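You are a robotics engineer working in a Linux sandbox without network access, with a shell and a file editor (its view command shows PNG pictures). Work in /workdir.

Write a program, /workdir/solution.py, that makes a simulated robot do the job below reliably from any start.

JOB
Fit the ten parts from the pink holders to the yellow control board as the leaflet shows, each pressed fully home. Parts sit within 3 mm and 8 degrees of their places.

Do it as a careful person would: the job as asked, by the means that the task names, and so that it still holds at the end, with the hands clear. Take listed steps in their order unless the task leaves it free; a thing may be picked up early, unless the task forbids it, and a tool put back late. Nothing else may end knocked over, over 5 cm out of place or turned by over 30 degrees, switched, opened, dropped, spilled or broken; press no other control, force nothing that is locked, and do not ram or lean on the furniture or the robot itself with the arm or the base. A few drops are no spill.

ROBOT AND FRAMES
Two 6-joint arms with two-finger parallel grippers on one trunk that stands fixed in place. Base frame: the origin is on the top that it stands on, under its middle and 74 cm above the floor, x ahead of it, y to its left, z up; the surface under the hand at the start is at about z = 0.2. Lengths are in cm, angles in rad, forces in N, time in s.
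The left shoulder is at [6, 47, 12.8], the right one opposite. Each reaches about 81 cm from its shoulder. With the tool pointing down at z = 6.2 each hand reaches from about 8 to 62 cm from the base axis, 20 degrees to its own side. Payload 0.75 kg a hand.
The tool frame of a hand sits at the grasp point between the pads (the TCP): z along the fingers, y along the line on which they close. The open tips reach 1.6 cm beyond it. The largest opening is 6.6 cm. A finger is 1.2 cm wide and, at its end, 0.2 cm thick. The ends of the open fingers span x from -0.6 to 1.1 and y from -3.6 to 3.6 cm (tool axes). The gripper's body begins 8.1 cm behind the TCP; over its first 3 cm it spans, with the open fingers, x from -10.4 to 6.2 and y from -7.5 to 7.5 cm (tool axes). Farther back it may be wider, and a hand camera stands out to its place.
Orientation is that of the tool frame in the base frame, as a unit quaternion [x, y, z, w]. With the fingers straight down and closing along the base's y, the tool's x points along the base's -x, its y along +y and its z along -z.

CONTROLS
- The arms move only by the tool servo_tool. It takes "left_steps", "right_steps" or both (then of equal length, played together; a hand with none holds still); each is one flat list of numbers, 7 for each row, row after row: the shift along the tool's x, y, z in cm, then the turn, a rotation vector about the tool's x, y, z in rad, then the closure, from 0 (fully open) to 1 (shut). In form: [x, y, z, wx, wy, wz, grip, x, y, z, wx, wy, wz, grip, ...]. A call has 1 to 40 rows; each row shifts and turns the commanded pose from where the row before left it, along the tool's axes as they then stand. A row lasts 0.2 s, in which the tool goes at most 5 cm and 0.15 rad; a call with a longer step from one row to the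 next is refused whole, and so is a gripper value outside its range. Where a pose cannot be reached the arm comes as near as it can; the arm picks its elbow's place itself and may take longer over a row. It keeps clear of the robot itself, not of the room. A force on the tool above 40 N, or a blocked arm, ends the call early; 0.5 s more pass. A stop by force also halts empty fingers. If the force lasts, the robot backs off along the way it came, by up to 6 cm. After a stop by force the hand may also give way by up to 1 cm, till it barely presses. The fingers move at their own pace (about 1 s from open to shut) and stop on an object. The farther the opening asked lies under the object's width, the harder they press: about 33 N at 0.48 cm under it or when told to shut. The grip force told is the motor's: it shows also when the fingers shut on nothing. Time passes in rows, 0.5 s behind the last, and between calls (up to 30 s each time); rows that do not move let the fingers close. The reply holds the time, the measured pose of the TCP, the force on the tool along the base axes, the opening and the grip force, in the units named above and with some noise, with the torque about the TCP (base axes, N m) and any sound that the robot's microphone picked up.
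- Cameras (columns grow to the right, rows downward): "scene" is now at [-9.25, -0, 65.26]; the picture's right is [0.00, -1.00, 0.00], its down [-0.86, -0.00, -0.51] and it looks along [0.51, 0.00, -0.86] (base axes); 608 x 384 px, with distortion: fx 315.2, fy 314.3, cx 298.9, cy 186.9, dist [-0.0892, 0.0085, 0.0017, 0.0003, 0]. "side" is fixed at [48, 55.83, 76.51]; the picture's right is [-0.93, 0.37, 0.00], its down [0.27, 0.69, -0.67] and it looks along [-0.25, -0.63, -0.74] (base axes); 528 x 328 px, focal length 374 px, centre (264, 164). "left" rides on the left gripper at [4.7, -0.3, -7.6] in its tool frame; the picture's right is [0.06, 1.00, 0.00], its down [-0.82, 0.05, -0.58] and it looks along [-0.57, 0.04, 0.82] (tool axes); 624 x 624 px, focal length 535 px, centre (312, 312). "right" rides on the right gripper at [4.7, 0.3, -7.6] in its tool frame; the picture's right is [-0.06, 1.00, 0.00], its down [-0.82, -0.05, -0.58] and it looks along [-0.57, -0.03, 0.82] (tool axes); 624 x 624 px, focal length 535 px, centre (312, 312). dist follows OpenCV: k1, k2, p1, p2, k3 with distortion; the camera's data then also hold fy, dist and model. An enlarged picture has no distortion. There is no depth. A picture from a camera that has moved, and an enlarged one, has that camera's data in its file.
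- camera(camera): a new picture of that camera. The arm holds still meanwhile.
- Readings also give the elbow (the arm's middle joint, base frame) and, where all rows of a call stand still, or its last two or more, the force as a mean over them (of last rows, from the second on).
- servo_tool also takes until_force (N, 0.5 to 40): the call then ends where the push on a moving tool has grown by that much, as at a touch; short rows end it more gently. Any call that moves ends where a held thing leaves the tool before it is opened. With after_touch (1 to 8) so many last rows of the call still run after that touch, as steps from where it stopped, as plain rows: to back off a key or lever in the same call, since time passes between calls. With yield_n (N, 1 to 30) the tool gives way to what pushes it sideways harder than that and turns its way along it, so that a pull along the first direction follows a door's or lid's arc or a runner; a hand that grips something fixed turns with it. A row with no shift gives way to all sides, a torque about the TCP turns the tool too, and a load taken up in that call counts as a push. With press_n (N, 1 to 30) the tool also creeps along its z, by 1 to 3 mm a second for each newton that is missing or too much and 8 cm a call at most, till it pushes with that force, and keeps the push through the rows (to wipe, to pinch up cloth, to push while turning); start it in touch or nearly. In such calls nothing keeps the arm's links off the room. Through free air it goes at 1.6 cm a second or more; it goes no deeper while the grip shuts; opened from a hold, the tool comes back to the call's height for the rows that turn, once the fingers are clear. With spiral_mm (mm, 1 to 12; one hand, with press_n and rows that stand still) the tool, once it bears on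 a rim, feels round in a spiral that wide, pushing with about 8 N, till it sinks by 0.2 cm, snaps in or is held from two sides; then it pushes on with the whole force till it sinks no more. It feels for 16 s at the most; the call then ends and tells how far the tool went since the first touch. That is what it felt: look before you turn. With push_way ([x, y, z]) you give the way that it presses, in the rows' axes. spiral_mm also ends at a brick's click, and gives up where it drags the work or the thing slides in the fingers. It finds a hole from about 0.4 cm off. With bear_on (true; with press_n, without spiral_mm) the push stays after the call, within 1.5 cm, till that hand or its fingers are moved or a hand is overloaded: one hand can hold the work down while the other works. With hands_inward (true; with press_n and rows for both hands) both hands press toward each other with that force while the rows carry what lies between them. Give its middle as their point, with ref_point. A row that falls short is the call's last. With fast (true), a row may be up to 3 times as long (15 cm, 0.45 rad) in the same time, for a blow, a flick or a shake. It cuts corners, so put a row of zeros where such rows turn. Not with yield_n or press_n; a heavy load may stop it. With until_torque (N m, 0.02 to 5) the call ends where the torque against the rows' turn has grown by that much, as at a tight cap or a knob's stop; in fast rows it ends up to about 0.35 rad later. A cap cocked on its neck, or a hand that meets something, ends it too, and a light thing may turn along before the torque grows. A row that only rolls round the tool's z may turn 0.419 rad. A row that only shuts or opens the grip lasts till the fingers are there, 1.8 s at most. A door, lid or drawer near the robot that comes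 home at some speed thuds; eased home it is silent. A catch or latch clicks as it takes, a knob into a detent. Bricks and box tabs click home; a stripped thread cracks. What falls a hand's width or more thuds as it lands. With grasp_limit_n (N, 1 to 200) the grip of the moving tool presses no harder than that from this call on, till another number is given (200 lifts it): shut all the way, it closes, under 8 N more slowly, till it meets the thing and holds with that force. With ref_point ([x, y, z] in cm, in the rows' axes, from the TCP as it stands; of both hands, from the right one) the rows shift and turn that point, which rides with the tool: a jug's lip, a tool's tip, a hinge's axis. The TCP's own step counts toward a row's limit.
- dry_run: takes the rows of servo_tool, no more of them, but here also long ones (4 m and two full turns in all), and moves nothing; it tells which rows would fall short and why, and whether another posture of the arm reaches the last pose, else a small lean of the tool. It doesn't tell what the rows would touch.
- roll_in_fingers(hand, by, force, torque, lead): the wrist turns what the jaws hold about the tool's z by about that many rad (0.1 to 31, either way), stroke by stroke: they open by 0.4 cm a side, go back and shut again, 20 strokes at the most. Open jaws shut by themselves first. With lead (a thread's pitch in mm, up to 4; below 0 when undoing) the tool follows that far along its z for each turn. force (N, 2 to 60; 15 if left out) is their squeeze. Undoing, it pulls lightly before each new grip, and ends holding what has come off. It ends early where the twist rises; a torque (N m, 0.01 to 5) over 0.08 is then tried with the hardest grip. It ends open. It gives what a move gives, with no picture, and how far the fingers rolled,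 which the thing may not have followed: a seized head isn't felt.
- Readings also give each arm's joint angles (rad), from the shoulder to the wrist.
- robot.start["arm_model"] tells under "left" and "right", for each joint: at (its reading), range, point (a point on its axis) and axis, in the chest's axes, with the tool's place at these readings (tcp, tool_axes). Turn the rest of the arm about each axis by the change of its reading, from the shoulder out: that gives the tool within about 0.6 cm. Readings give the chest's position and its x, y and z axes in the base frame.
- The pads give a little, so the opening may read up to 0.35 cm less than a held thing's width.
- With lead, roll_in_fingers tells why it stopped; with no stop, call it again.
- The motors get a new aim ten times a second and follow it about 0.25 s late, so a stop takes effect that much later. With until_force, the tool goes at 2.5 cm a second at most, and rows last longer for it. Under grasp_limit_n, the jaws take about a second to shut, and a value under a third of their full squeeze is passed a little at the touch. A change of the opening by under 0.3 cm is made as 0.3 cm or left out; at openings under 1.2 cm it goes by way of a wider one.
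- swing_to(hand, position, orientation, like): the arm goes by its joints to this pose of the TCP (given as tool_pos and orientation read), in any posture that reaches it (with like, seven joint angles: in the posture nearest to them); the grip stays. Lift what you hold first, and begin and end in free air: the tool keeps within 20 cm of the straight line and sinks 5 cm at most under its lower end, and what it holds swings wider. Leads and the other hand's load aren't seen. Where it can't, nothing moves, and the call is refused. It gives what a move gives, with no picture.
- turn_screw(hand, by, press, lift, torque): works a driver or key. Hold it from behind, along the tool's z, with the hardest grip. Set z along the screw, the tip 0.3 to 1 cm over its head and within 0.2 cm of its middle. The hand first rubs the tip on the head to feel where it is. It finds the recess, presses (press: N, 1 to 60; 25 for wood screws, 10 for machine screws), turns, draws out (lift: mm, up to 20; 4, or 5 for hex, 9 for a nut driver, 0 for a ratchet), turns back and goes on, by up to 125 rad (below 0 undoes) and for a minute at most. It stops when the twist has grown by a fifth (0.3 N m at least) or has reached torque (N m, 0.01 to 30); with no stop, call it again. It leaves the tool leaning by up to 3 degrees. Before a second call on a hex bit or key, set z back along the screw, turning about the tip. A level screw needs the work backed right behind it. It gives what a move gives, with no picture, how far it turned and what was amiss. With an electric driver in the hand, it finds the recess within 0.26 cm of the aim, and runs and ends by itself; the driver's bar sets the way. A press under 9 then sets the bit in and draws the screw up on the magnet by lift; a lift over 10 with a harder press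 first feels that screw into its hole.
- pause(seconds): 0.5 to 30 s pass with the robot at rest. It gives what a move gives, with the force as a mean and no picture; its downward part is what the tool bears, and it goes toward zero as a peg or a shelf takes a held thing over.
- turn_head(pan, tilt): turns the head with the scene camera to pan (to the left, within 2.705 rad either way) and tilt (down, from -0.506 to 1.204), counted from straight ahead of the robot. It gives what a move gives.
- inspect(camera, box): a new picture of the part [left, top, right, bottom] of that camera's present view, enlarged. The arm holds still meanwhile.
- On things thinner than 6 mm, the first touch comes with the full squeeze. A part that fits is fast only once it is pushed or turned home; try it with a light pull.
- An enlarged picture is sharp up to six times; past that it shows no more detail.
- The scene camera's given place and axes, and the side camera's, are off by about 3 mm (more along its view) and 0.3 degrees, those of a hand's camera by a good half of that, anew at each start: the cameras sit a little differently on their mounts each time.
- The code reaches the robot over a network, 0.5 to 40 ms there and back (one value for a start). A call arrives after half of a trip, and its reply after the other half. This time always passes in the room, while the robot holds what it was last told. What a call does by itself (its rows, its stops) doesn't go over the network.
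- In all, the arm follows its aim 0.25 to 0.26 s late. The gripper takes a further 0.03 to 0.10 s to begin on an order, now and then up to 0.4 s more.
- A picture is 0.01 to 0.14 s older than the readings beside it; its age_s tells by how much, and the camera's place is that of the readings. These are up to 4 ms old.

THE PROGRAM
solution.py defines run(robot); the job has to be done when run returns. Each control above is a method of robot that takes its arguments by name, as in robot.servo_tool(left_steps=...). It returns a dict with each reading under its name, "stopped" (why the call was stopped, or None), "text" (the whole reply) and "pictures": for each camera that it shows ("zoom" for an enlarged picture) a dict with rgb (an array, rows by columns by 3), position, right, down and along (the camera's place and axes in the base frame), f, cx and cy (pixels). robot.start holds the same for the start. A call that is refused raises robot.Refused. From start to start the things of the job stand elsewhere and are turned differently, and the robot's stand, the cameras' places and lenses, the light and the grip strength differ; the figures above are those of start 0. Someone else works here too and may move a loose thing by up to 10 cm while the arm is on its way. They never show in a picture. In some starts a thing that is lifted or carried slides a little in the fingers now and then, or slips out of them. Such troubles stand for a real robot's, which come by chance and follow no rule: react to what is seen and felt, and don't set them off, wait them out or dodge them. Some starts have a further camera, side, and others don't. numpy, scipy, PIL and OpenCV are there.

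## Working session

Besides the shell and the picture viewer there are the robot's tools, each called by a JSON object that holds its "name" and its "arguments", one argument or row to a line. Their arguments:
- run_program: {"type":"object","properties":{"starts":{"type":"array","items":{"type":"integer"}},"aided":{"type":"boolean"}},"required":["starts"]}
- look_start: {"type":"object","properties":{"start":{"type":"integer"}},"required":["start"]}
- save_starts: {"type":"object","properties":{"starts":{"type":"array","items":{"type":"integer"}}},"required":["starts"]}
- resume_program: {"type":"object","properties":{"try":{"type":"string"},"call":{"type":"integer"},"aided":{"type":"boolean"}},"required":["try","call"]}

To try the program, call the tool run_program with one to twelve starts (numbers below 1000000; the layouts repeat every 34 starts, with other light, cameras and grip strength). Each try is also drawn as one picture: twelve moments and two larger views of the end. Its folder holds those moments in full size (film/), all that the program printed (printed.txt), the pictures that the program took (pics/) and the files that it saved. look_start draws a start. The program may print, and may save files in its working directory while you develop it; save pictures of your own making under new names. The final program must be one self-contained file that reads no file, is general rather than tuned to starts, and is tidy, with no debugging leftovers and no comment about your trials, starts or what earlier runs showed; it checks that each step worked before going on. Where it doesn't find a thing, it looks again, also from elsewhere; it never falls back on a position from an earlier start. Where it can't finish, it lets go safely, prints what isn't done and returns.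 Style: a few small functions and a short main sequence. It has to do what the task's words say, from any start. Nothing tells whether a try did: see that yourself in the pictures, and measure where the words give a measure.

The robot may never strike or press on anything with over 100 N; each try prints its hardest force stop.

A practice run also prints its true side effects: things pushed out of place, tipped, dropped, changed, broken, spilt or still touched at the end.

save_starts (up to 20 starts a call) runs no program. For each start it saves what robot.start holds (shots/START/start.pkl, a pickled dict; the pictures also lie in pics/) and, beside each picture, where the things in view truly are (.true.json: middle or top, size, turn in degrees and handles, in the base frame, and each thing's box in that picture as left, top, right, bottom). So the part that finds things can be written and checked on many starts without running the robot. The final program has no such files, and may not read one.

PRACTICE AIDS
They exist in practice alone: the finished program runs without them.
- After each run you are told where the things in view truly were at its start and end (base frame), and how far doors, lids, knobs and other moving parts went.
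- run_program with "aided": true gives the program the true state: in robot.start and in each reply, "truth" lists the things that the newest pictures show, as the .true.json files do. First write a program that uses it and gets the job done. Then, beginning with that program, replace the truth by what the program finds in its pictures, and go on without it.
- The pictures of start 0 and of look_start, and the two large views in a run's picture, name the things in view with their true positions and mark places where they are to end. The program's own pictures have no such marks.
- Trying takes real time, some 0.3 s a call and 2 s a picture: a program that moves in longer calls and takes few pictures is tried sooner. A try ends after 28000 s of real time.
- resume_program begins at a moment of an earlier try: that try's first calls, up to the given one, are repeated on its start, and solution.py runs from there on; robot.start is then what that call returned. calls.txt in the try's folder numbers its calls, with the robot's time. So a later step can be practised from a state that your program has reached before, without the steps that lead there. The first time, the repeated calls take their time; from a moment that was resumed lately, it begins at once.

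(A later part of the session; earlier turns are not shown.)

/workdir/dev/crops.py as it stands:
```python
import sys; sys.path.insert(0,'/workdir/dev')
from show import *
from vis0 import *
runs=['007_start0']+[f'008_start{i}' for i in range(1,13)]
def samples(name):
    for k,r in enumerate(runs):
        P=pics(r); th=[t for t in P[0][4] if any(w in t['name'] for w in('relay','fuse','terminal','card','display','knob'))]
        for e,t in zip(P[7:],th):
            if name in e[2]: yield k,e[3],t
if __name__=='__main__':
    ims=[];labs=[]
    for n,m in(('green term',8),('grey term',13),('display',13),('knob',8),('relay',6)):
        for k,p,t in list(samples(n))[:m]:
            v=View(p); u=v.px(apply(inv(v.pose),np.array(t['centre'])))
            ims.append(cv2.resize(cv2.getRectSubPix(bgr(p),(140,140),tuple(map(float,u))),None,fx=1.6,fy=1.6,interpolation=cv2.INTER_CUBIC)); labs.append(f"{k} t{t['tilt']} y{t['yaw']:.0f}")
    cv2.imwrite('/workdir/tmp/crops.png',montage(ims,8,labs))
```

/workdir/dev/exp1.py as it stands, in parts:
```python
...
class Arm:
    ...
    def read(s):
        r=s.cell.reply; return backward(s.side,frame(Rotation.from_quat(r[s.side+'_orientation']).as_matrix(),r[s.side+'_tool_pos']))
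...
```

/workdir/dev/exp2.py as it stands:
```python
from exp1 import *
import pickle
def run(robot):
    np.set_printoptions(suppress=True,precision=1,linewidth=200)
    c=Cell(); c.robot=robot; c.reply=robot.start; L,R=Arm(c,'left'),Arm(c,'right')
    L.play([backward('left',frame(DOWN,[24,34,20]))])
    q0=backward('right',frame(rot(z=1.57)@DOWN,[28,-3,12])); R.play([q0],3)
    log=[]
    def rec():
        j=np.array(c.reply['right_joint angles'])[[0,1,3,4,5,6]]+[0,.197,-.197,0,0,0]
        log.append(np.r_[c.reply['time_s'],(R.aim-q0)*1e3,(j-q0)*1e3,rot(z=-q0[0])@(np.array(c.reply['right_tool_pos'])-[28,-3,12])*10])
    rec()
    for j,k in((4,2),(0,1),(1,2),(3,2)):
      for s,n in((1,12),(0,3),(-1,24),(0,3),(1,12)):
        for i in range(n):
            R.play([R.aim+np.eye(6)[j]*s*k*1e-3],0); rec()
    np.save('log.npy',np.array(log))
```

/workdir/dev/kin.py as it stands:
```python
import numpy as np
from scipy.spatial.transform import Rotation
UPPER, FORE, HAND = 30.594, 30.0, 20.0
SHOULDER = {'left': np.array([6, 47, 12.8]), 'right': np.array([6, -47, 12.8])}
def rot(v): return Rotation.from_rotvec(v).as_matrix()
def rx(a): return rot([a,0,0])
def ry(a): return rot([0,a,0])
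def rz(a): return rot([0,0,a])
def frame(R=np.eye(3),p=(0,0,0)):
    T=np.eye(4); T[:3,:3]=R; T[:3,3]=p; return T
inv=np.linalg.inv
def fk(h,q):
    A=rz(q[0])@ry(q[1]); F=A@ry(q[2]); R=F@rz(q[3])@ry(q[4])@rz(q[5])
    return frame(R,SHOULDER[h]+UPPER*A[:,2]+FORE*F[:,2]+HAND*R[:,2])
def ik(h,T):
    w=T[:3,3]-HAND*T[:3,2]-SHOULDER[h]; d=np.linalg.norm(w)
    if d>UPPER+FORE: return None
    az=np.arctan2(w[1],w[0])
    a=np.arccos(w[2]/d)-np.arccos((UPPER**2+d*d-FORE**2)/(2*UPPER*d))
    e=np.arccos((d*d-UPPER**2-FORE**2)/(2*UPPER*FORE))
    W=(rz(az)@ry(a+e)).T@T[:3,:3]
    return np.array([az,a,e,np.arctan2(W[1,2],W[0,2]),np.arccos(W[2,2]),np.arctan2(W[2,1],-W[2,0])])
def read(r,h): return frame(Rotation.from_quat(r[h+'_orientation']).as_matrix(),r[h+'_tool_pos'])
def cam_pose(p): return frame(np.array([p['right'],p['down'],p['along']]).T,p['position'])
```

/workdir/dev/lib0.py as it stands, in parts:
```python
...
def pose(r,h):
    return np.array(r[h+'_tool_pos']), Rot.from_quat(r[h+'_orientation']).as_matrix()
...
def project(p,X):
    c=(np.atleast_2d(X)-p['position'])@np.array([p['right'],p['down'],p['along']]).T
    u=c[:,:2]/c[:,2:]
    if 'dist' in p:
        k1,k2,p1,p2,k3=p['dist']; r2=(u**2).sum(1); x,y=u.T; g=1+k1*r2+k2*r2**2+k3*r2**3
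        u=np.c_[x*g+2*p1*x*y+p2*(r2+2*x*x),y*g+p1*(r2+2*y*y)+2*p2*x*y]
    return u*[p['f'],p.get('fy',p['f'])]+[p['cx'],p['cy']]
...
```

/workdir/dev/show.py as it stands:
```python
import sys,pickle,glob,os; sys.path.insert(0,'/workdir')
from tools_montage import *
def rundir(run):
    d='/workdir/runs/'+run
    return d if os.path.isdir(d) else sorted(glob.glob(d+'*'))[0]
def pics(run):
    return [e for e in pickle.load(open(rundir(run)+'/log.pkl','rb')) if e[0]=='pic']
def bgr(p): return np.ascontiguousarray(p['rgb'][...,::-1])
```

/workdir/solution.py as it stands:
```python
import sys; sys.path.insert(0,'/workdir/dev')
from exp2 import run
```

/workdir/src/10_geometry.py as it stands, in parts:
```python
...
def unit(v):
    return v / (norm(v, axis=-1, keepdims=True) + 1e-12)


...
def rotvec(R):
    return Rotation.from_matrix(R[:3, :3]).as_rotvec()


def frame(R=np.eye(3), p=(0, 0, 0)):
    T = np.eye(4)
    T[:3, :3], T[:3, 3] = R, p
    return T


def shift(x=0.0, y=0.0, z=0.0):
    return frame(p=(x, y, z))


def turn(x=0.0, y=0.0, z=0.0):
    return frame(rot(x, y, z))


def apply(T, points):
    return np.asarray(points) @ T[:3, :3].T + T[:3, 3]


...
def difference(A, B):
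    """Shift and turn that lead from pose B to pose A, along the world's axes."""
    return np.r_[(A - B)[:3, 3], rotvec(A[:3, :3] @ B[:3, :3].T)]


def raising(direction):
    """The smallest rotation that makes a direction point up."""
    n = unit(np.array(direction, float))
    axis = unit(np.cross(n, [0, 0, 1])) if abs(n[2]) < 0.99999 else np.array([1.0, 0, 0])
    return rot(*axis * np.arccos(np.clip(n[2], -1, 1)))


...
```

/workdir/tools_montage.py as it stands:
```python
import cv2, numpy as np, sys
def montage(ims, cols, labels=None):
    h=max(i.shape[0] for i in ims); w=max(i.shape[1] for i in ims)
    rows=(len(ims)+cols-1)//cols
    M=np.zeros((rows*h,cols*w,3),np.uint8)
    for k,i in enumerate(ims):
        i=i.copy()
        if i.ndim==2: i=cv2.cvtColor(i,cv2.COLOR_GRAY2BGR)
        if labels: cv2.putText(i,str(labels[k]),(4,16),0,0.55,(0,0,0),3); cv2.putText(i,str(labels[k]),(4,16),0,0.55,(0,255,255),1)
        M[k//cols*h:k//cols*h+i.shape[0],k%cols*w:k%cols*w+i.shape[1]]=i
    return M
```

View /workdir/tmp/a.png

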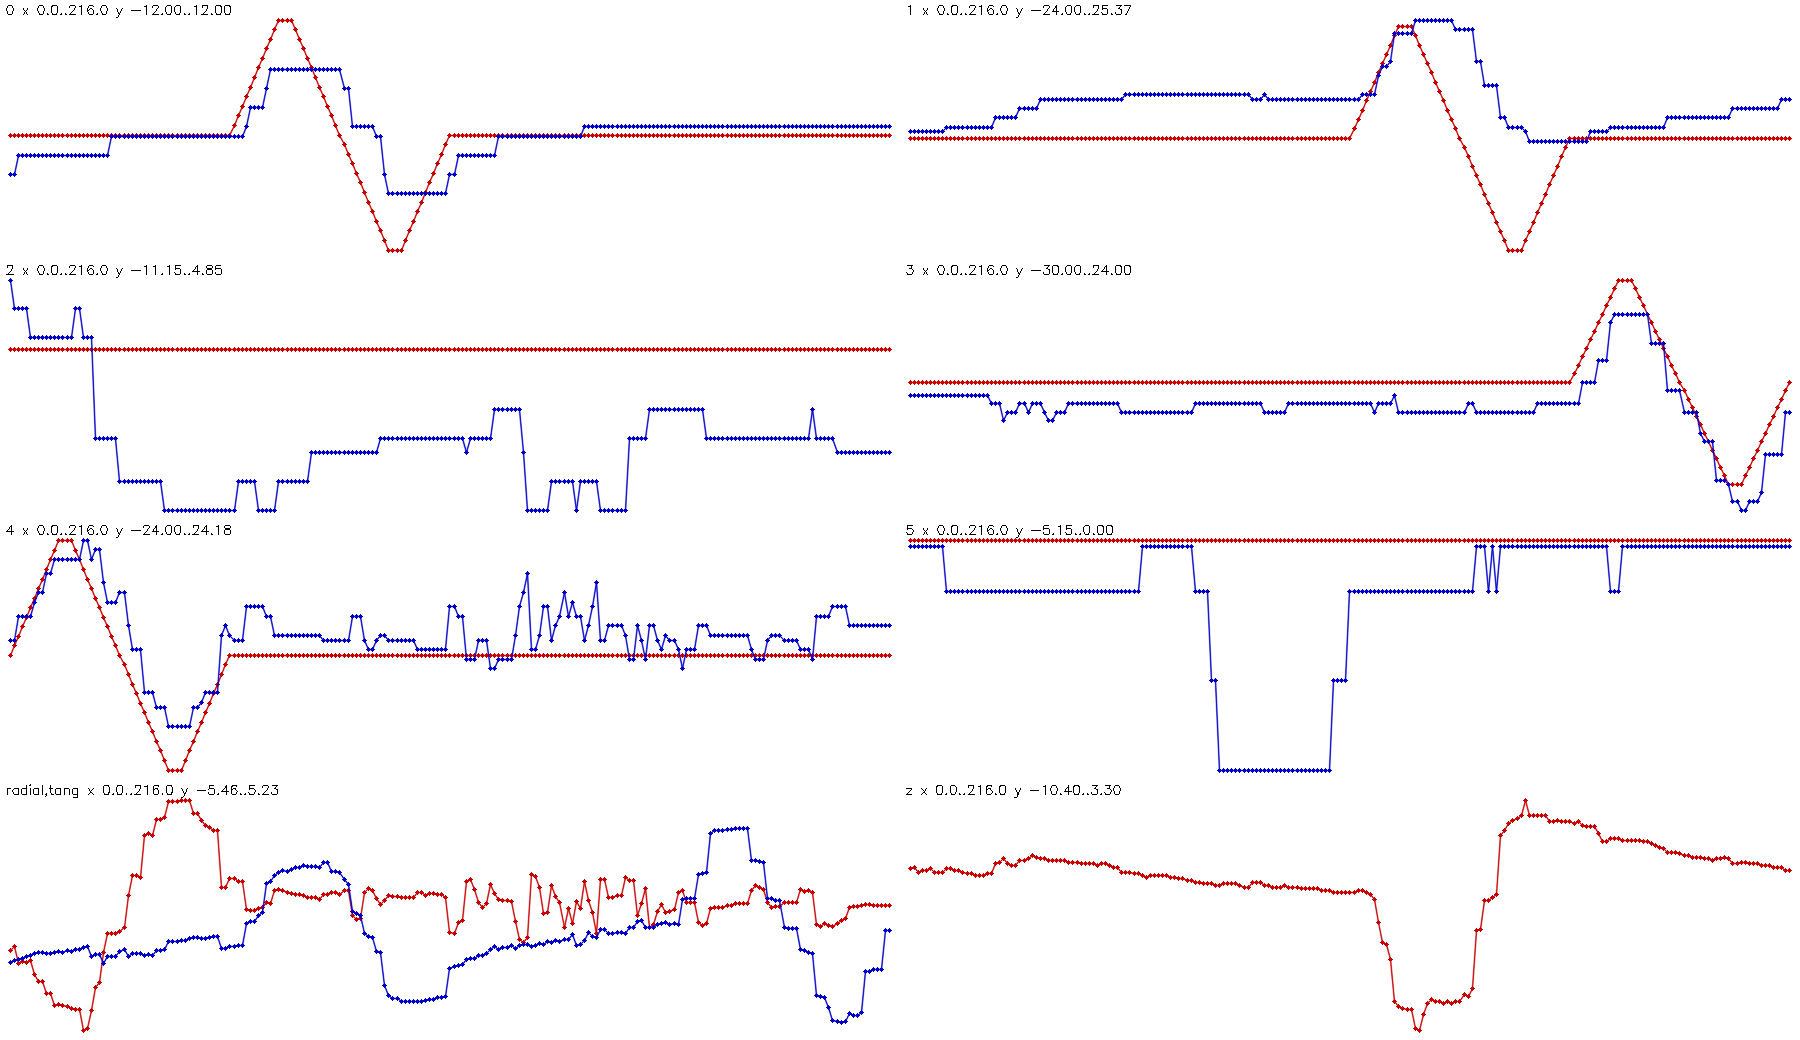

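```bash
cd /workdir
cat > tmp/q.py <<'E'
import sys; sys.path.insert(0,'/workdir/dev')
from crops import *
from lib0 import project
ims=[]
for r in runs[:12]:
    P=pics(r); res=6
    X,Y=np.meshgrid(np.arange(66,2,-1/res),np.arange(48,-48,-1/res),indexing='ij'); W=np.dstack([X,Y,0*X+.2]).reshape(-1,3)
    M=np.zeros(X.shape+(3,),np.uint8)
    for e in P[:7]:
        p=e[3]; u=project(p,W).reshape(X.shape+(2,)).astype('f4')-.5
        I=cv2.remap(bgr(p),u[...,0],u[...,1],cv2.INTER_LINEAR); ok=(u>0).all(2)&(u<np.array(p['rgb'].shape[1::-1])-1).all(2); M[ok]=I[ok]
    ims.append(M)
cv2.imwrite('tmp/a.png',montage(ims,3,range(12)))
E
python3 tmp/q.py
```

```text
(no output)
```

View /workdir/tmp/a.png

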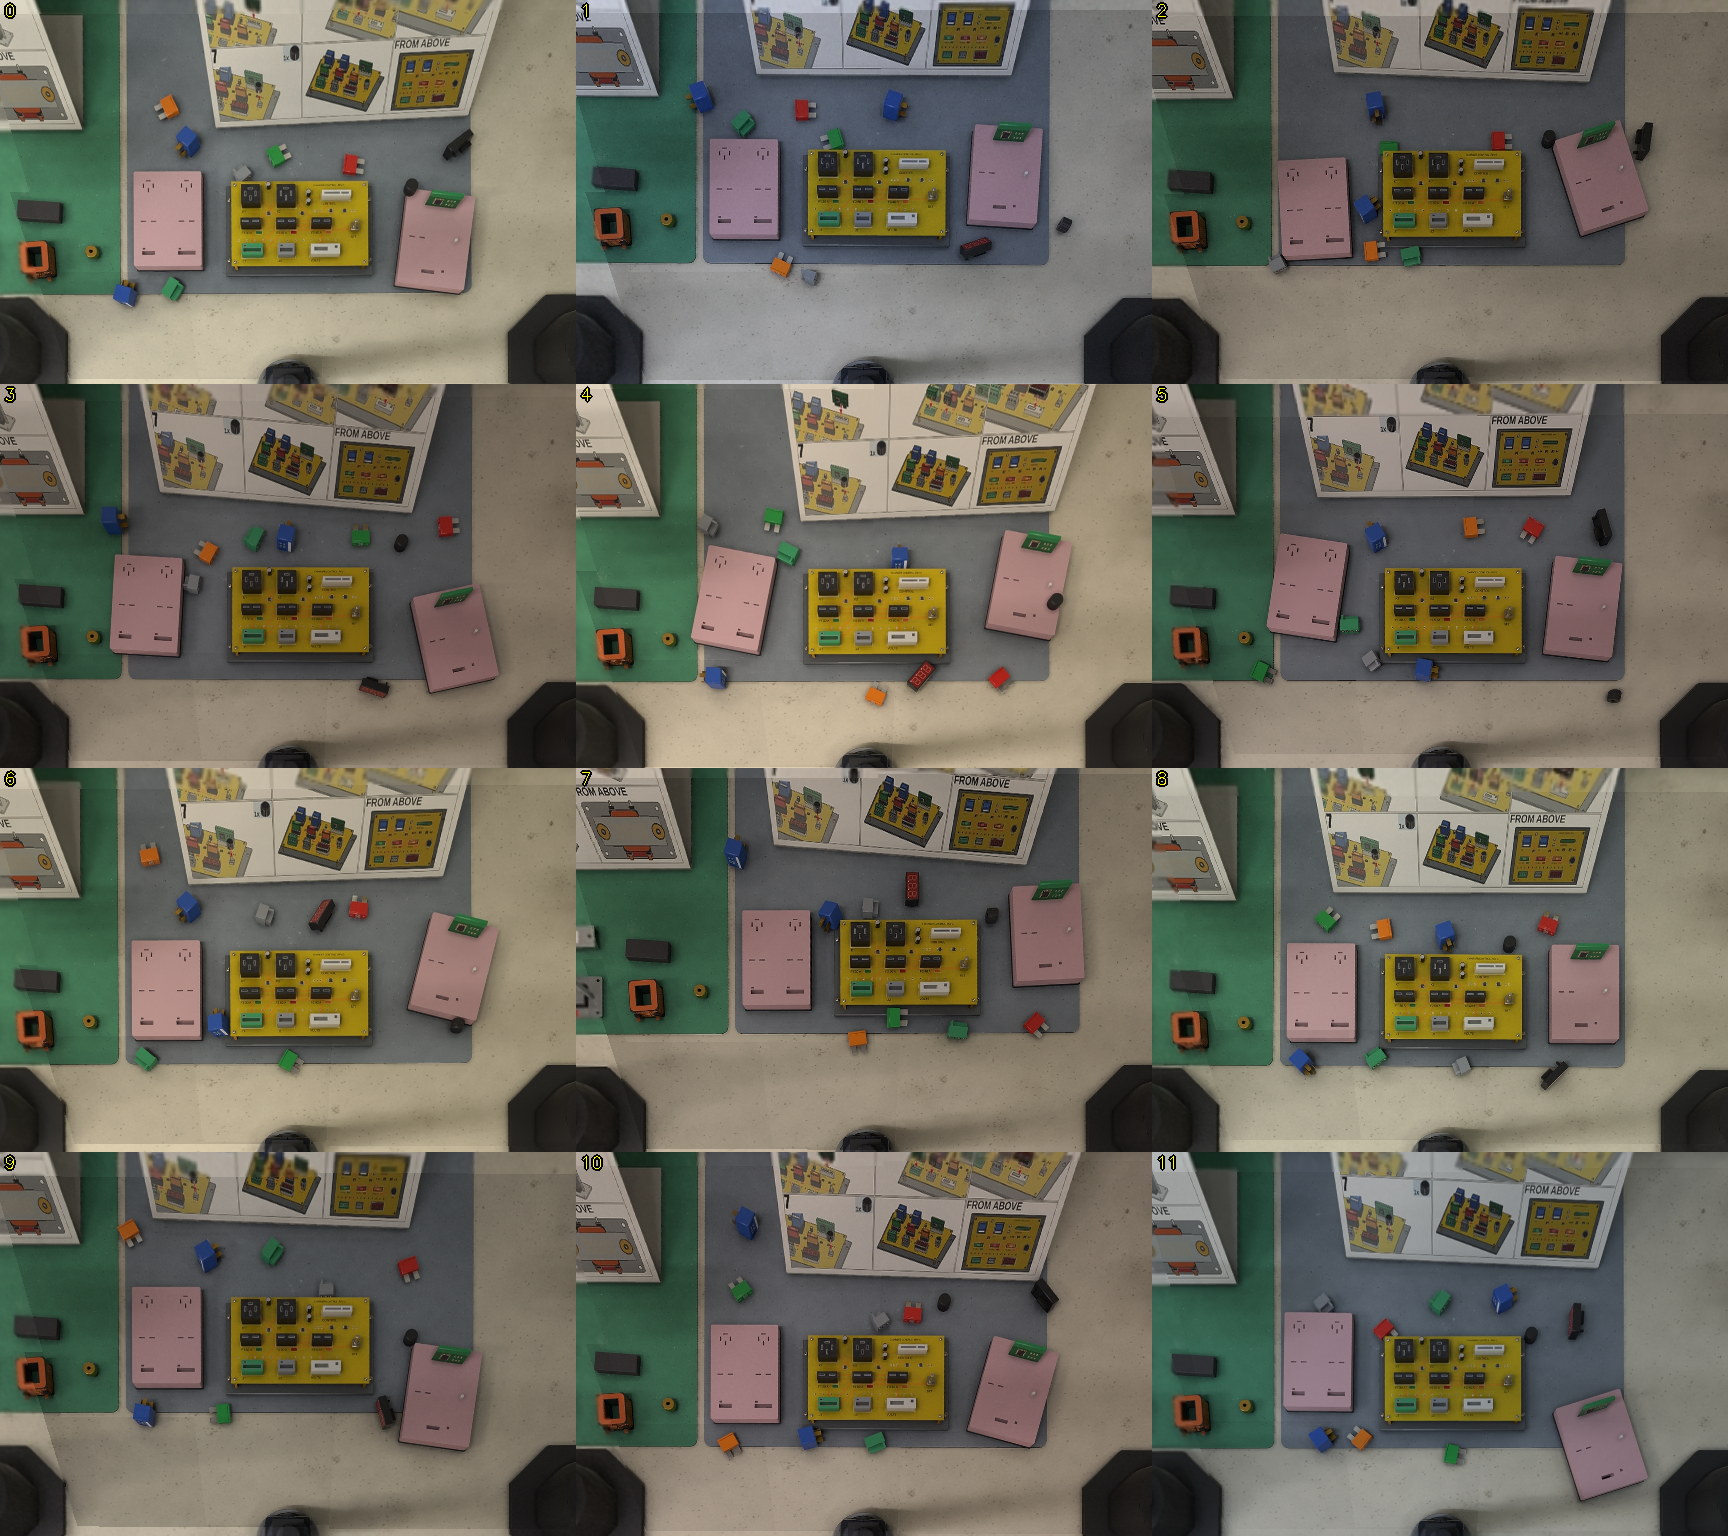

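```bash
cd /workdir; cat > src/20_solids.py <<'E'
# ---------------------------------------------------------------- solids

PAINT = dict(yellow=(180, 155, 22), black=(52, 50, 48), hole=(15, 15, 15), rim=(150, 150, 140), mint=(62, 150, 95),
             grey=(135, 135, 130), white=(210, 205, 185), green=(45, 140, 50), red=(175, 35, 30),
             orange=(215, 105, 25), blue=(35, 70, 155), brass=(135, 95, 25), steel=(160, 155, 140),
             plate=(80, 80, 75), deepmint=(30, 85, 50), deepgrey=(75, 75, 70), pcb=(25, 95, 45),
             digit=(120, 28, 24), screw=(110, 100, 85), case=(38, 38, 36), pink=(195, 150, 145))


def block(paint, x, y, dx, dy, z0, z1, fillet=0.0):
    corners = itertools.product((x - dx / 2, x + dx / 2), (y - dy / 2, y + dy / 2), (z0, z1))
    return paint, np.array(list(corners), float), fillet


def mark(paint, x, y, dx, dy, z):
    return block(paint, x, y, dx, dy, z - 0.01, z + 0.003)


def post(paint, x, y, diameter, z0, z1, fillet=0.0, sides=20):
    angles = np.arange(sides) * 2 * PI / sides
    ring = np.c_[np.cos(angles), np.sin(angles)] * diameter / 2 + [x, y]
    return paint, np.array([[*point, z] for point in ring for z in (z0, z1)]), fillet


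def placed(solids, T):
    return [(paint, apply(T, corners), fillet) for paint, corners, fillet in solids]


def facets(corners, step):
    """The planes of a convex solid, and samples of its edges with direction and both face normals."""
    hull = ConvexHull(corners)
    normals, samples = hull.equations[:, :3], []
    for i, neighbours in enumerate(hull.neighbors):
        for j in neighbours[(neighbours > i) & (normals[neighbours] @ normals[i] < 0.999)]:
            a, b = corners[np.intersect1d(hull.simplices[i], hull.simplices[j])]
            count = max(1, int(norm(b - a) / step))
            along = (np.arange(count)[:, None] + 0.5) / count
            rest = np.r_[(b - a) / count, normals[i], normals[j]]
            samples.append(np.c_[a + along * (b - a), np.tile(rest, (count, 1))])
    return np.unique(hull.equations.round(5) + 0.0, axis=0), np.vstack(samples)


class Shape:
    """A union of painted convex solids."""

    def __init__(self, solids, step=0.12):
        planes, samples = zip(*(facets(corners, step) for _, corners, _ in solids))
        self.solids = solids
        self.paint = np.array([PAINT[paint] for paint, _, _ in solids], float)
        self.corners = np.vstack([corners for _, corners, _ in solids])
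        self.planes = np.vstack(planes).astype("f4")
        self.first = np.cumsum([0] + [len(p) for p in planes[:-1]])
        self.points, self.steps, self.normal1, self.normal2 = np.hsplit(np.vstack(samples), 4)
        self.owner = np.repeat(np.arange(len(solids)), [len(s) for s in samples])
        self.fillet = np.array([fillet for _, _, fillet in solids])[self.owner, None]
        self.outline = np.vstack([self.corners, self.points])

    def distance(self, points):
        """A lower bound of each point's distance; negative inside."""
        heights = self.planes[:, :3] @ points.T.astype("f4") + self.planes[:, 3:]
        return np.min([part.max(0) for part in np.split(heights, self.first[1:])], axis=0)

    def cast(self, eye, rays):
        """For each ray the distance to the first solid, its index (-1 for none) and the plane hit."""
        slope = self.planes[:, :3] @ rays.T.astype("f4") + np.float32(1e-9)
        reach = -(self.planes[:, :3] @ eye + self.planes[:, 3]).astype("f4")[:, None] / slope
        inward, outward = np.where(slope < 0, reach, np.float32(0)), np.where(slope > 0, reach, np.float32(1e9))
        enter = np.array([part.max(0) for part in np.split(inward, self.first[1:])])
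        enter[enter >= [part.min(0) for part in np.split(outward, self.first[1:])]] = 1e9
        depth = enter.min(0)
        return depth, np.where(depth < 1e9, enter.argmin(0), -1), (inward == depth).argmax(0)

    def edges(self, eye, wanted=True):
        """The edge samples seen from the eye: point, step along the edge, side vector, paint on both sides."""
        front1, front2 = [((eye - self.points) * n).sum(1) > 0 for n in (self.normal1, self.normal2)]
        sharp = (self.normal1 * self.normal2).sum(1) < 0.75
        i = np.flatnonzero(((front1 ^ front2) | (front1 & sharp)) & wanted)
        sight = self.points[i] - eye
        side = unit(np.cross(self.steps[i], sight))
        (depth1, hit1, face1), (depth2, hit2, face2) = [self.cast(eye, unit(sight + e * side)) for e in (-0.015, 0.015)]
        paint1, paint2 = [np.where(hit[:, None] < 0, np.nan, self.paint[hit]) for hit in (hit1, hit2)]
        flush = (paint1 == paint2).all(1) & ((self.planes[face1, :3] * self.planes[face2, :3]).sum(1) > 0.9)
        seen = ((hit1 == self.owner[i]) | (hit2 == self.owner[i])) & ~flush
        seen &= np.minimum(depth1, depth2) > norm(sight, axis=1) - 0.15
        middle = unit(self.normal1[i] + self.normal2[i])
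        out = np.where((front1 & front2)[i, None], middle, side * np.sign((side * middle).sum(1))[:, None])
        rounded = self.points[i] + self.fillet[i] * (out - middle / (middle * self.normal1[i]).sum(1)[:, None])
        return rounded[seen], self.steps[i][seen], side[seen], paint1[seen], paint2[seen]


def clearance(shape, T, other):
    """The gap between a shape at the pose T and another in its own frame."""
    near = other.outline[norm(other.outline - T[:3, 3], axis=1) < 30]
    gap = other.distance(apply(T, shape.outline)).min()
    return min(gap, shape.distance(apply(inv(T), near)).min()) if len(near) else gap


E
cat > src/30_models.py <<'E'
# ---------------------------------------------------------------- the board, the parts and the hand

MAT, BOARD_HEIGHT, OPENING, TIP = 0.2, 2.4, 6.6, 1.6


def slot(x, y, dx, dy, z):
    return [block("rim", x, y, dx + 0.19, dy + 0.19, z - 0.01, z + 0.001), mark("hole", x, y, dx, dy, z)]


def board_solids():
    """The board as it looks, with its origin in the middle of its top."""
    solids = [block("yellow", 0, 0, 13.6, 22, -0.16, 0)]
    for y in (7.8, 2.2):
        solids += [block("black", 4, y, 3, 3, 0, 1.3, 0.02)] + slot(4.8, y, 0.11, 0.64, 1.3)
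        solids += slot(4, y + 0.8, 0.64, 0.11, 1.3) + slot(4, y - 0.8, 0.64, 0.11, 1.3) + slot(3.3, y, 0.64, 0.11, 1.3)
    for y, colour in ((7.8, "green"), (2.2, "red"), (-3.4, "orange")):
        solids += [block("black", -0.4, y, 1.1, 3.2, 0, 1.4, 0.02), mark(colour, -1.45, y - 1.2, 0.44, 0.94, 0)]
        solids += slot(-0.4, y + 0.82, 0.11, 0.82, 1.4) + slot(-0.4, y - 0.82, 0.11, 0.82, 1.4)
    for y, width, colour in ((7.6, 3.35, "mint"), (2.2, 2.6, "grey")):
        solids += [block(colour, -4.6, y, 1.8, width, 0, 1, 0.02), mark("deep" + colour, -4.75, y, 0.57, width - 0.6, 1),
                   mark("deep" + colour, -4.08, y + width / 2 - 0.55, 0.2, 0.32, 1)]
    solids += [block("white", -4.6, -4, 1.6, 4.6, 0, 1, 0.02), mark("grey", -4.6, -3.3, 0.64, 2.18, 1),
               mark("grey", -4.3, -5.7, 0.48, 0.48, 1), block("white", 4.2, -5.8, 0.9, 4.6, 0, 1.1, 0.02),
               mark("grey", 4.2, -5.1, 0.34, 2.48, 1.1), mark("grey", 4.2, -7.15, 0.34, 1.18, 1.1)]
    return solids


BOARD = Shape(board_solids(), 0.2)
BOARD_BULK = [s for s in board_solids() if np.ptp(s[1][:, 2]) > 0.1] + [
    block("plate", 0, 0, 15.6, 24, MAT - BOARD_HEIGHT, MAT + 0.4 - BOARD_HEIGHT),
    block("steel", -0.8, -8.8, 1.25, 1.25, 0, 0.7), block("steel", -0.8, -8.8, 0.6, 0.6, 0, 2.2),
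    block("black", 5.7, 5, 0.8, 0.8, 0, 1.2), block("black", 3.6, -1.3, 2, 0.8, 0, 1.2),
    *(block("brass", x, y, 0.6, 0.6, -2, 0.2) for x in (-6.2, 6.2) for y in (-10.4, 10.4))]
ROBOT_BULK = [post("case", 0, 0, 11, 0, 9, sides=8), post("case", 0, 0, 7, 0, 60, sides=8),
              *(post("case", 5, y, 19, 0, 14, sides=8) for y in (-47, 47))]


def holder_solids(height):
    return [block("pink", 0, 0, 15.2, 10.8, 0.3, height, 0.1), block("case", 0, 0, 15.6, 11.2, 0, 0.3)]


def finger(gap, sign, margin=0.0):
    sections = ((TIP + margin, -0.35, 0.85, 0, 0.2), (-4.4, -2.2, 2.7, 0.3, 2.8), (-8, -2.2, 2.7, 0.5, 2.9))
    return "case", np.array([[x, sign * (gap / 2 + y), z] for z, x0, x1, y0, y1 in sections
                             for x in (x0 - margin, x1 + margin) for y in (y0 - margin, y1 + margin)]), 0.0


def hand_shape(gap):
    body = [block("case", 0, 0, 6, 15, -11, -8.1), block("case", 4.6, 0, 3.2, 1.8, -11, -7.7),
            block("case", -7.3, 0, 8.8, 4.6, -13.4, -8.4), block("case", 0, 0, 7, 7, -23, -11)]
    return Shape([finger(gap, 1), finger(gap, -1)] + body, 0.5)


class Part:
    """A part in the frame of its seat: the origin under the middle of its body, z up."""

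    def __init__(self, name, solids, seat, pins, twin=None, rests=()):
        self.name, self.seat, self.pins = name, shift(*seat), pins
        self.shape = Shape(solids)
        self.body = np.array([solids[0][1].min(0), solids[0][1].max(0)])
        self.top = self.shape.corners[:, 2].max()
        self.middle = np.array([0, 0, (self.top + self.shape.corners[:, 2].min()) / 2])
        self.round = len(solids[0][1]) > 8
        self.bulk = [s for s in solids if np.ptp(s[1], axis=0).min() > 0.05]
        self.rests = rests
        self.twins = [np.eye(4)]
        while twin is not None and not np.allclose(self.twins[-1] @ twin, np.eye(4), atol=1e-6):
            self.twins.append(self.twins[-1] @ twin)


FLAT = [(1, 0, 0), (-1, 0, 0)]
ANY_SIDE = FLAT + [(0, 1, 0), (0, -1, 0), (0, 0, 1), (0, 0, -1)]


def fuse(colour, y):
    solids = [block(colour, 0, 0, 0.8, 2.8, 0, 2.1, 0.06), block(colour, 0, 0, 0.9, 2.9, 1.9, 2.2, 0.06),
              *(block("steel", 0, side, 0.08, 0.8, -1.2, 0) for side in (-0.82, 0.82))]
    return Part(f"{colour} fuse", solids, (-0.4, y, 1.4), 1.2, None, [(1, 0, 0), (0, 1, 0), (0, 0, -1)])


def relay(name, y):
    solids = [block("blue", 0, 0, 2.6, 2.6, 0, 2.5, 0.08), block("brass", 0.8, 0, 0.08, 0.62, -1.1, 0),
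              *(block("brass", *place, 0.62, 0.08, -1.1, 0) for place in ((0, 0.8), (0, -0.8), (-0.7, 0))),
              mark("white", -0.95, 0, 0.3, 2.2, 2.5)]
    return Part(f"relay {name}", solids, (4, y, 1.3), 1.1, turn(z=PI / 2), ANY_SIDE)


def card():
    solids = [block("pcb", 0, 0, 0.16, 5, 0, 2.8), block("pcb", 0, 0, 0.6, 5, 2.7, 3.2, 0.04),
              block("pcb", 0, 0.7, 0.16, 2.26, -0.9, 0), block("pcb", 0, -1.35, 0.16, 0.96, -0.9, 0)]
    return Part("controller card", solids, (4.2, -5.8, 1.1), 0.9, turn(z=PI), FLAT + [(0, 0, 1)])


def plug(name, colour, poles, y):
    width = 0.75 * poles
    solids = [block(colour, 0, 0, 1.4, width, 0, 1.6, 0.05), block(colour, -0.15, 0, 0.54, width - 0.3, -0.8, 0, 0.04),
              block(colour, 0.52, width / 2 - 0.38, 0.17, 0.3, -0.8, 0, 0.04),
              *(post("screw", 0, 0.75 * (i + 0.5) - width / 2, 0.5, 1.59, 1.63, sides=8) for i in range(poles))]
    return Part(f"{name} plug", solids, (-4.6, y, 1), 0.8, turn(z=PI), ANY_SIDE)


def display():
    solids = [block("case", 0, 0, 2.2, 4.6, 0, 1.3, 0.05), block("case", 0, 0.7, 0.44, 2, -0.8, 0, 0.04),
              block("case", 0.3, -1.7, 0.28, 0.28, -0.8, 0, 0.04), mark("digit", 0, 0, 1.9, 4.3, 1.3)]
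    return Part("display", solids, (-4.6, -4, 1), 0.8, turn(z=PI), ANY_SIDE + [(0.64, 0, 0.77), (-0.64, 0, 0.77)])


def knob():
    solids = [post("case", 0, 0, 2, 0, 1.6, 0.08), post("hole", 0, 0, 0.65, -0.003, 0.01, sides=10)]
    return Part("knob", solids, (-0.8, -8.8, 1.1), 1.1, shift(z=1.6) @ turn(x=PI), [(1, 0, 0), (0, 0, 1), (0, 0, -1)])


def parts_in_order():
    return [fuse("green", 7.8), fuse("red", 2.2), fuse("orange", -3.4), relay("K1", 7.8), relay("K2", 2.2), card(),
            plug("green", "mint", 4, 7.6), plug("grey", "grey", 3, 2.2), display(), knob()]


E
cat > src/40_vision.py <<'E'
# ---------------------------------------------------------------- fitting shapes to pictures

def camera_pose(picture):
    axes = Rotation.from_matrix(np.array([picture["right"], picture["down"], picture["along"]]).T)
    return frame(axes.as_matrix(), picture["position"])


def grid(xs, ys):
    return np.dstack(np.meshgrid(xs, ys))


class View:
    """An undistorted picture, the camera's pose, and the (shape, pose) pairs that may hide things in it."""

    def __init__(self, picture, pose, gain=1.0, blockers=()):
        self.image = cv2.GaussianBlur(picture["rgb"] * np.float32(gain), (0, 0), 0.7)
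        self.f, self.centre = picture["f"], np.array([picture["cx"], picture["cy"]]) - 0.5
        self.size = np.array(self.image.shape[1::-1])
        self.pose, self.eye, self.blockers = pose, pose[:3, 3], list(blockers)

    def pixels(self, points):
        local = (points - self.eye) @ self.pose[:3, :3]
        return local[..., :2] / np.maximum(local[..., 2:], 0.1) * self.f + self.centre

    def rays(self, pixels):
        flat = (pixels - self.centre) / self.f
        return unit(np.concatenate([flat, np.ones_like(flat[..., :1])], -1)) @ self.pose[:3, :3].T

    def colours(self, pixels, blur=0.0):
        image = cv2.GaussianBlur(self.image, (0, 0), blur) if blur > 0.6 else self.image
        return cv2.remap(image, pixels.astype("f4"), None, cv2.INTER_LINEAR, borderMode=cv2.BORDER_REPLICATE)

    def cast(self, shape, T, rays):
        return shape.cast(apply(inv(T), self.eye), rays @ T[:3, :3])

    def inside(self, pixels):
        return ((pixels > 2) & (pixels < self.size - 3)).all(-1)

    def shows(self, points):
        seen = self.inside(self.pixels(points))
        for shape, T in self.blockers:
            sight = points[seen] - self.eye
            seen[seen] = self.cast(shape, T, unit(sight))[0] > norm(sight, axis=1) - 0.1
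        return seen

    def scale(self, point):
        """Pixels per cm at a point."""
        return self.f / max(1.0, (point - self.eye) @ self.pose[:3, 2])


def likeness(colours, paint):
    """From 0 to 1: how well colours agree with a paint in hue and, loosely, in brightness."""
    hue = ((unit(colours + 25) - unit(paint + 25)) ** 2).sum(-1)
    light = np.abs(np.log((colours.sum(-1) + 40) / (paint.sum(-1) + 40)) + 0.1)
    return np.exp(-hue / 0.13**2 / 2 - (np.maximum(light - 0.35, 0) / 0.3) ** 2 / 2)


def visible_edges(shape, T, view):
    points, steps, sides, paint1, paint2 = shape.edges(apply(inv(T), view.eye), view.inside(view.pixels(apply(T, shape.points))))
    seen = view.shows(apply(T, points))
    return points[seen], steps[seen], sides[seen], paint1[seen], paint2[seen]


def match(edges, T, view, reach):
    """For each edge sample the best picture edge across it: its pixel, the normal, a weight, the sample's length."""
    points, steps, sides, paint1, paint2 = edges
    pixels = view.pixels(apply(T, points))
    along = view.pixels(apply(T, points + steps)) - pixels
    normals = unit(along[:, ::-1] * [1, -1])
    normals *= np.sign(((view.pixels(apply(T, points + 0.01 * sides)) - pixels) * normals).sum(1))[:, None]
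    offsets = np.arange(-reach - 3, reach + 4.0)
    profile = view.colours(pixels[:, None] + offsets[:, None] * normals[:, None])
    slope = (profile[:, 4:-2] - profile[:, 2:-4]) / 2
    open1, open2 = np.isnan(paint1[:, :1]), np.isnan(paint2[:, :1])
    paint1, paint2 = np.where(open1, paint2, paint1)[:, None], np.where(open2, paint1, paint2)[:, None]
    like1, like2 = likeness(profile[:, 1:-5], paint1), likeness(profile[:, 5:-1], paint2)
    agree = np.where(open1, 1 - 0.7 * like1, 0.15 + 0.85 * like1) * np.where(open2, 1 - 0.7 * like2, 0.15 + 0.85 * like2)
    strength = np.where((paint1 != paint2).any(2), np.maximum((slope * unit(paint2 - paint1)).sum(2), 0), norm(slope, axis=2))
    peak = (strength[:, 1:-1] > strength[:, :-2]) & (strength[:, 1:-1] >= strength[:, 2:])
    score = peak * (strength / (strength + 4) * agree)[:, 1:-1] * np.exp(-(offsets[4:-4] / reach) ** 2)
    rows, best = np.arange(len(points)), score.argmax(1)
    a, b, c = strength[rows, best], strength[rows, best + 1], strength[rows, best + 2]
    offset = offsets[best + 4] + np.clip((a - c) / (2 * (a - 2 * b + c) - 1e-6), -0.5, 0.5)
    return pixels + offset[:, None] * normals, normals, score[rows, best], norm(along, axis=1)


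def fit(shape, T, view, spread, reaches=(8, 5, 3, 3), prior=None):
    """Moves a shape till its edges lie on the picture's; spread says how far it may stray from the prior pose."""
    prior = T if prior is None else prior
    stiffness = np.diag(8 / np.array(spread) ** 2)
    for reach in reaches:
        edges = visible_edges(shape, T, view)
        if len(edges[0]) < 10:
            break
        targets, normals, weights, _ = match(edges, T, view, reach)
        for _ in range(3):
            points = apply(T, edges[0])
            local = (points - view.eye) @ view.pose[:3, :3]
            error = ((targets - view.pixels(points)) * normals).sum(1)
            pull = np.c_[normals, -(normals * local[:, :2]).sum(1) / local[:, 2]] * view.f / local[:, 2:] @ view.pose[:3, :3].T
            J = np.c_[pull, np.cross(points - T[:3, 3], pull)]
            weighted = J.T * weights / (1 + (error / (reach / 3)) ** 2)
            step = np.linalg.solve(weighted @ J + stiffness, weighted @ error + stiffness @ difference(prior, T))
            T = frame(rot(*step[3:]) @ T[:3, :3], T[:3, 3] + step[:3])
    return T


def agreement(shape, T, view):
    """The length of edge that the picture bears out and the length in view, in cm."""
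    edges = visible_edges(shape, T, view)
    if len(edges[0]) < 10:
        return 0.0, 1e-6
    targets, normals, weights, lengths = match(edges, T, view, 4)
    scale = view.scale(T[:3, 3])
    error = ((targets - view.pixels(apply(T, edges[0]))) * normals).sum(1) / max(1, scale / 35)
    return lengths @ (weights * np.exp(-error**2 / 2)) / scale, lengths.sum() / scale


class Patch:
    """Maps of the edge directions and paints around a place in a view, for trying many poses quickly."""
    SCALE = 16

    def __init__(self, part, view, place, radius):
        self.part, self.view, self.radius = part, view, radius
        self.zoom = self.SCALE / view.scale(place)
        half = int((radius + 3.6) * self.SCALE)
        self.width, self.origin = 2 * half + 1, view.pixels(place) - half / self.zoom
        pixels = grid(np.arange(self.width), np.arange(self.width)) / self.zoom + self.origin
        image = view.colours(pixels, 0.4 / self.zoom)
        coarse = view.rays(pixels[::3, ::3]).reshape(-1, 3) * (norm(place - view.eye) - 0.4) + view.eye
        seen = view.shows(coarse).reshape(pixels[::3, ::3].shape[:2]).astype("f4")
        seen = cv2.resize(seen, image.shape[:2])
        light = np.log(image + 20)
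        gx, gy = cv2.Sobel(light, -1, 1, 0) / 8, cv2.Sobel(light, -1, 0, 1) / 8
        xx, yy, xy = (gx * gx).mean(2), (gy * gy).mean(2), (gx * gy).mean(2)
        angle, strength = np.arctan2(2 * xy, xx - yy) / 2, (xx + yy) / (xx + yy + 0.022**2)
        edges = np.array([cv2.GaussianBlur(cv2.dilate(strength * np.cos(angle - k * PI / 8) ** 8, np.ones((3, 3))), (0, 0), 0.8)
                          for k in range(8)])
        self.edges = (edges - 0.5 * edges.mean(0) - 0.25) * seen
        self.paints = np.array([(2 * likeness(image, paint) * novelty(image, self.SCALE) - 1) * seen
                                for paint in part.shape.paint], "f4")

    def cells(self, points):
        return (self.view.pixels(points) - self.origin) * self.zoom

    def score(self, T, shifts=np.zeros((1, 2), int)):
        shape, stride = self.part.shape, [1, self.width]
        points, steps = shape.edges(apply(inv(T), self.view.eye))[:2]
        cells = self.cells(apply(T, points))
        along = self.cells(apply(T, points + steps)) - cells
        bins = np.round(np.arctan2(along[:, 1], along[:, 0]) / PI * 8 + 4).astype(int) % 8
        low, high = cells.min(0).astype(int), cells.max(0)
        area = grid(np.arange(low[0], high[0], 3), np.arange(low[1], high[1], 3)).reshape(-1, 2).astype(int)
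        hit = self.view.cast(shape, T, self.view.rays(area / self.zoom + self.origin))[1]
        edge = self.edges.take((bins * self.width**2 + cells.round().astype(int) @ stride)[:, None] + shifts @ stride, mode="clip")
        paint = self.paints.take((hit * self.width**2 + area @ stride)[hit >= 0, None] + shifts @ stride, mode="clip")
        return norm(along, axis=1) @ edge / self.SCALE + paint.sum(0) * (3 / self.SCALE) ** 2

    def slide(self, T, normal):
        """The best place for the part within the plane with this normal, and its score."""
        steps = np.arange(-self.radius * self.SCALE, self.radius * self.SCALE + 1, 2 if self.radius > 0.7 else 1).astype(int)
        shifts = grid(steps, steps).reshape(-1, 2)
        scores = self.score(T, shifts)
        ray = self.view.rays(self.view.pixels(T[:3, 3]) + shifts[scores.argmax()] / self.zoom)
        return scores.max(), frame(T[:3, :3], self.view.eye + ray * ((T[:3, 3] - self.view.eye) @ normal) / (ray @ normal))

    def evidence(self, T):
        found, length = agreement(self.part.shape, T, self.view)
        return 1.5 * (found - 0.15 * length) + 0.5 * self.score(T)[0]


def novelty(image, scale):
    """From 0 to 1: how much each pixel stands out from the background around it."""
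    small = cv2.resize(np.clip(image, 0, 255).astype("u1"), None, fx=4 / scale, fy=4 / scale, interpolation=cv2.INTER_AREA)
    background = cv2.resize(cv2.medianBlur(small, 29), image.shape[1::-1]).astype("f4")
    return 1 - np.exp(-(np.log((image + 20) / (background + 20)) ** 2).mean(2) / 0.08**2)


RESTING = (0.6, 0.6, 0.25, 0.3, 0.3, 0.4)


def resting(part, R, place, floor):
    corner = (part.shape.corners @ R.T)[:, 2].min()
    return frame(R, [*(place - R @ part.middle)[:2], floor - corner])


def search(part, view, place, floor, radius):
    """The poses in which the part may lie about a place, each with its evidence, best first."""
    patch, found = Patch(part, view, place, radius), []
    for up in part.rests:
        yaws = [0.0] if part.round and up[2] else np.arange(30) * PI / 15
        ring = [patch.slide(resting(part, rot(z=yaw) @ raising(up), place, floor), np.array([0, 0, 1])) for yaw in yaws]
        found += [ring[i] for i in range(len(ring)) if ring[i][0] >= max(ring[i - 1][0], ring[(i + 1) % len(ring)][0])]
    poses = [fit(part.shape, T, view, RESTING) for _, T in sorted(found, key=lambda entry: -entry[0])[:10]]
    return sorted(((patch.evidence(T), T) for T in poses), key=lambda entry: -entry[0])


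def follow(part, T, view, spread):
    """Finds a part again near a pose; returns the new pose and the evidence for each of its twins."""
    patch = Patch(part, view, apply(T, part.middle), max(0.4, 2 * spread[0]))
    T = fit(part.shape, patch.slide(T, view.pose[:3, 2])[1], view, spread, prior=T)
    return T, np.array([patch.evidence(fit(part.shape, T @ twin, view, spread, (3,))) for twin in part.twins])


def fit_board(view, T, slack):
    """The board's pose in a view that may be aimed wrongly by `slack` pixels, and the share of its edges found."""
    if slack > 12:
        pixels = grid(*(np.arange(-slack, size + slack, 6) for size in view.size))
        rays = view.rays(pixels.reshape(-1, 2))
        expected = (view.cast(BOARD, T, rays)[1] == 0).reshape(pixels.shape[:2]).astype("f4") * 2 - 1
        seen = view.shows(view.eye + 12 * rays).reshape(expected.shape)
        yellow = (likeness(view.colours(pixels), BOARD.paint[0]) * 2 - 1) * seen
        margin = slack // 6
        scores = cv2.matchTemplate(expected, yellow[margin:-margin, margin:-margin].astype("f4"), cv2.TM_CCORR)
        across, down = (margin - np.array(cv2.minMaxLoc(scores)[3])) * 6 / view.f
        T = view.pose @ turn(-down, across) @ inv(view.pose) @ T
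    spread = np.array([1, 1, 1, 0.05, 0.05, 0.05]) * min(1, slack / 40)
    T = fit(BOARD, T, view, spread, (20, 14, 9, 5, 3, 3) if slack > 12 else (12, 7, 4, 3))
    found, length = agreement(BOARD, T, view)
    return T, found / length


def white_balance(view, T):
    """The gains that give the tops of the white sockets their nominal colour."""
    points = apply(T, [[x, y, z] for x, middle, z in ((-5.2, -4, 1), (-3.95, -4, 1), (3.88, -5.8, 1.1), (4.52, -5.8, 1.1))
                       for y in middle + np.arange(-2, 2.1, 0.25)])
    points = points[view.shows(points)]
    return PAINT["white"] / np.median(view.colours(view.pixels(points)[None])[0], axis=0) if len(points) > 10 else np.ones(3)


E
cat > build.py <<'E'
import glob,sys,re
src=''.join(open(f).read() for f in sorted(glob.glob('/workdir/src/*.py')))
if 'final' in sys.argv:
    src=''.join(l for l in src.splitlines(True) if '#DBG' not in l)
    open('/workdir/solution.py','w').write(src.rstrip()+'\n')
else:
    open('/workdir/dev/sol.py','w').write(src)
    open('/workdir/solution.py','w').write(src+''.join(open(f'/workdir/dev/{a}.py').read() for a in sys.argv[1:]))
E
python3 build.py; cat > tmp/q.py <<'E'
import sys,time; sys.path.insert(0,'/workdir/dev')
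from show import *
from sol import *
np.set_printoptions(suppress=True,precision=3,linewidth=160)
# board height + tilt from scene cam in all data starts, colours
for r in ['007_start0']+[f'008_start{i}' for i in range(1,13)]:
    P=pics(r); p=P[0][3]; 
    best=None
    for e in P[1:7]:
        v=View(e[3],camera_pose(e[3])); m=likeness(v.image,np.array(PAINT['yellow'],float))>.6
        if best is None or m.sum()>best[0]: best=(m.sum(),v,m)
    _,v,m=best; n,lab,st,cen=cv2.connectedComponentsWithStats(m.astype('u1')); k=1+st[1:,4].argmax()
    ray=v.rays(cen[k]); c=v.eye+ray*(2.4-v.eye[2])/ray[2]
    t0=time.time()
    T,q=max((fit_board(v,shift(x,y,2.4),40) for x in(27.5,32.5) for y in(-2,-7)),key=lambda a:a[1])
    print(r,T[:3,3],rotvec(T),round(q,2),white_balance(v,T),round(time.time()-t0,1))
E
python3 tmp/q.py
```

```text
007_start0 [27.543 -1.824  2.457] [0.    0.004 0.005] 0.54 [1.105 1.109 1.108] 0.6
008_start1 [32.266 -1.972  2.837] [ 0.002 -0.002 -0.004] 0.45 [1.349 1.284 1.115] 0.6
008_start2 [32.034 -1.858  2.952] [-0.002 -0.003  0.001] 0.47 [1.446 1.471 1.438] 0.5
008_start3 [27.238 -1.949  2.375] [-0.001  0.    -0.001] 0.45 [1.418 1.481 1.469] 0.5
008_start4 [26.821 -2.025  2.638] [-0.003  0.002  0.002] 0.53 [1.069 1.115 1.134] 0.5
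008_start5 [27.023 -2.054  2.491] [0.003 0.001 0.002] 0.51 [1.362 1.407 1.357] 0.5
008_start6 [26.986 -1.728  2.943] [0.002 0.001 0.005] 0.54 [1.145 1.173 1.207] 0.5
008_start7 [32.244 -7.125  2.499] [-0.002  0.001  0.003] 0.49 [1.348 1.395 1.387] 0.5
008_start8 [26.633 -2.104  2.598] [ 0.004  0.008 -0.002] 0.56 [1.171 1.156 1.142] 0.6
008_start9 [32.722 -1.878  3.164] [ 0.002 -0.006  0.001] 0.47 [1.411 1.43  1.392] 0.6
008_start10 [27.35  -1.878  2.195] [-0.001  0.002 -0.003] 0.5 [1.321 1.374 1.339] 0.6
008_start11 [27.178 -2.013  2.255] [-0.001  0.003  0.001] 0.45 [1.431 1.355 1.235] 0.6
008_start12 [31.983 -7.183  2.376] [0.001 0.003 0.006] 0.45 [1.446 1.485 1.378] 0.6
```

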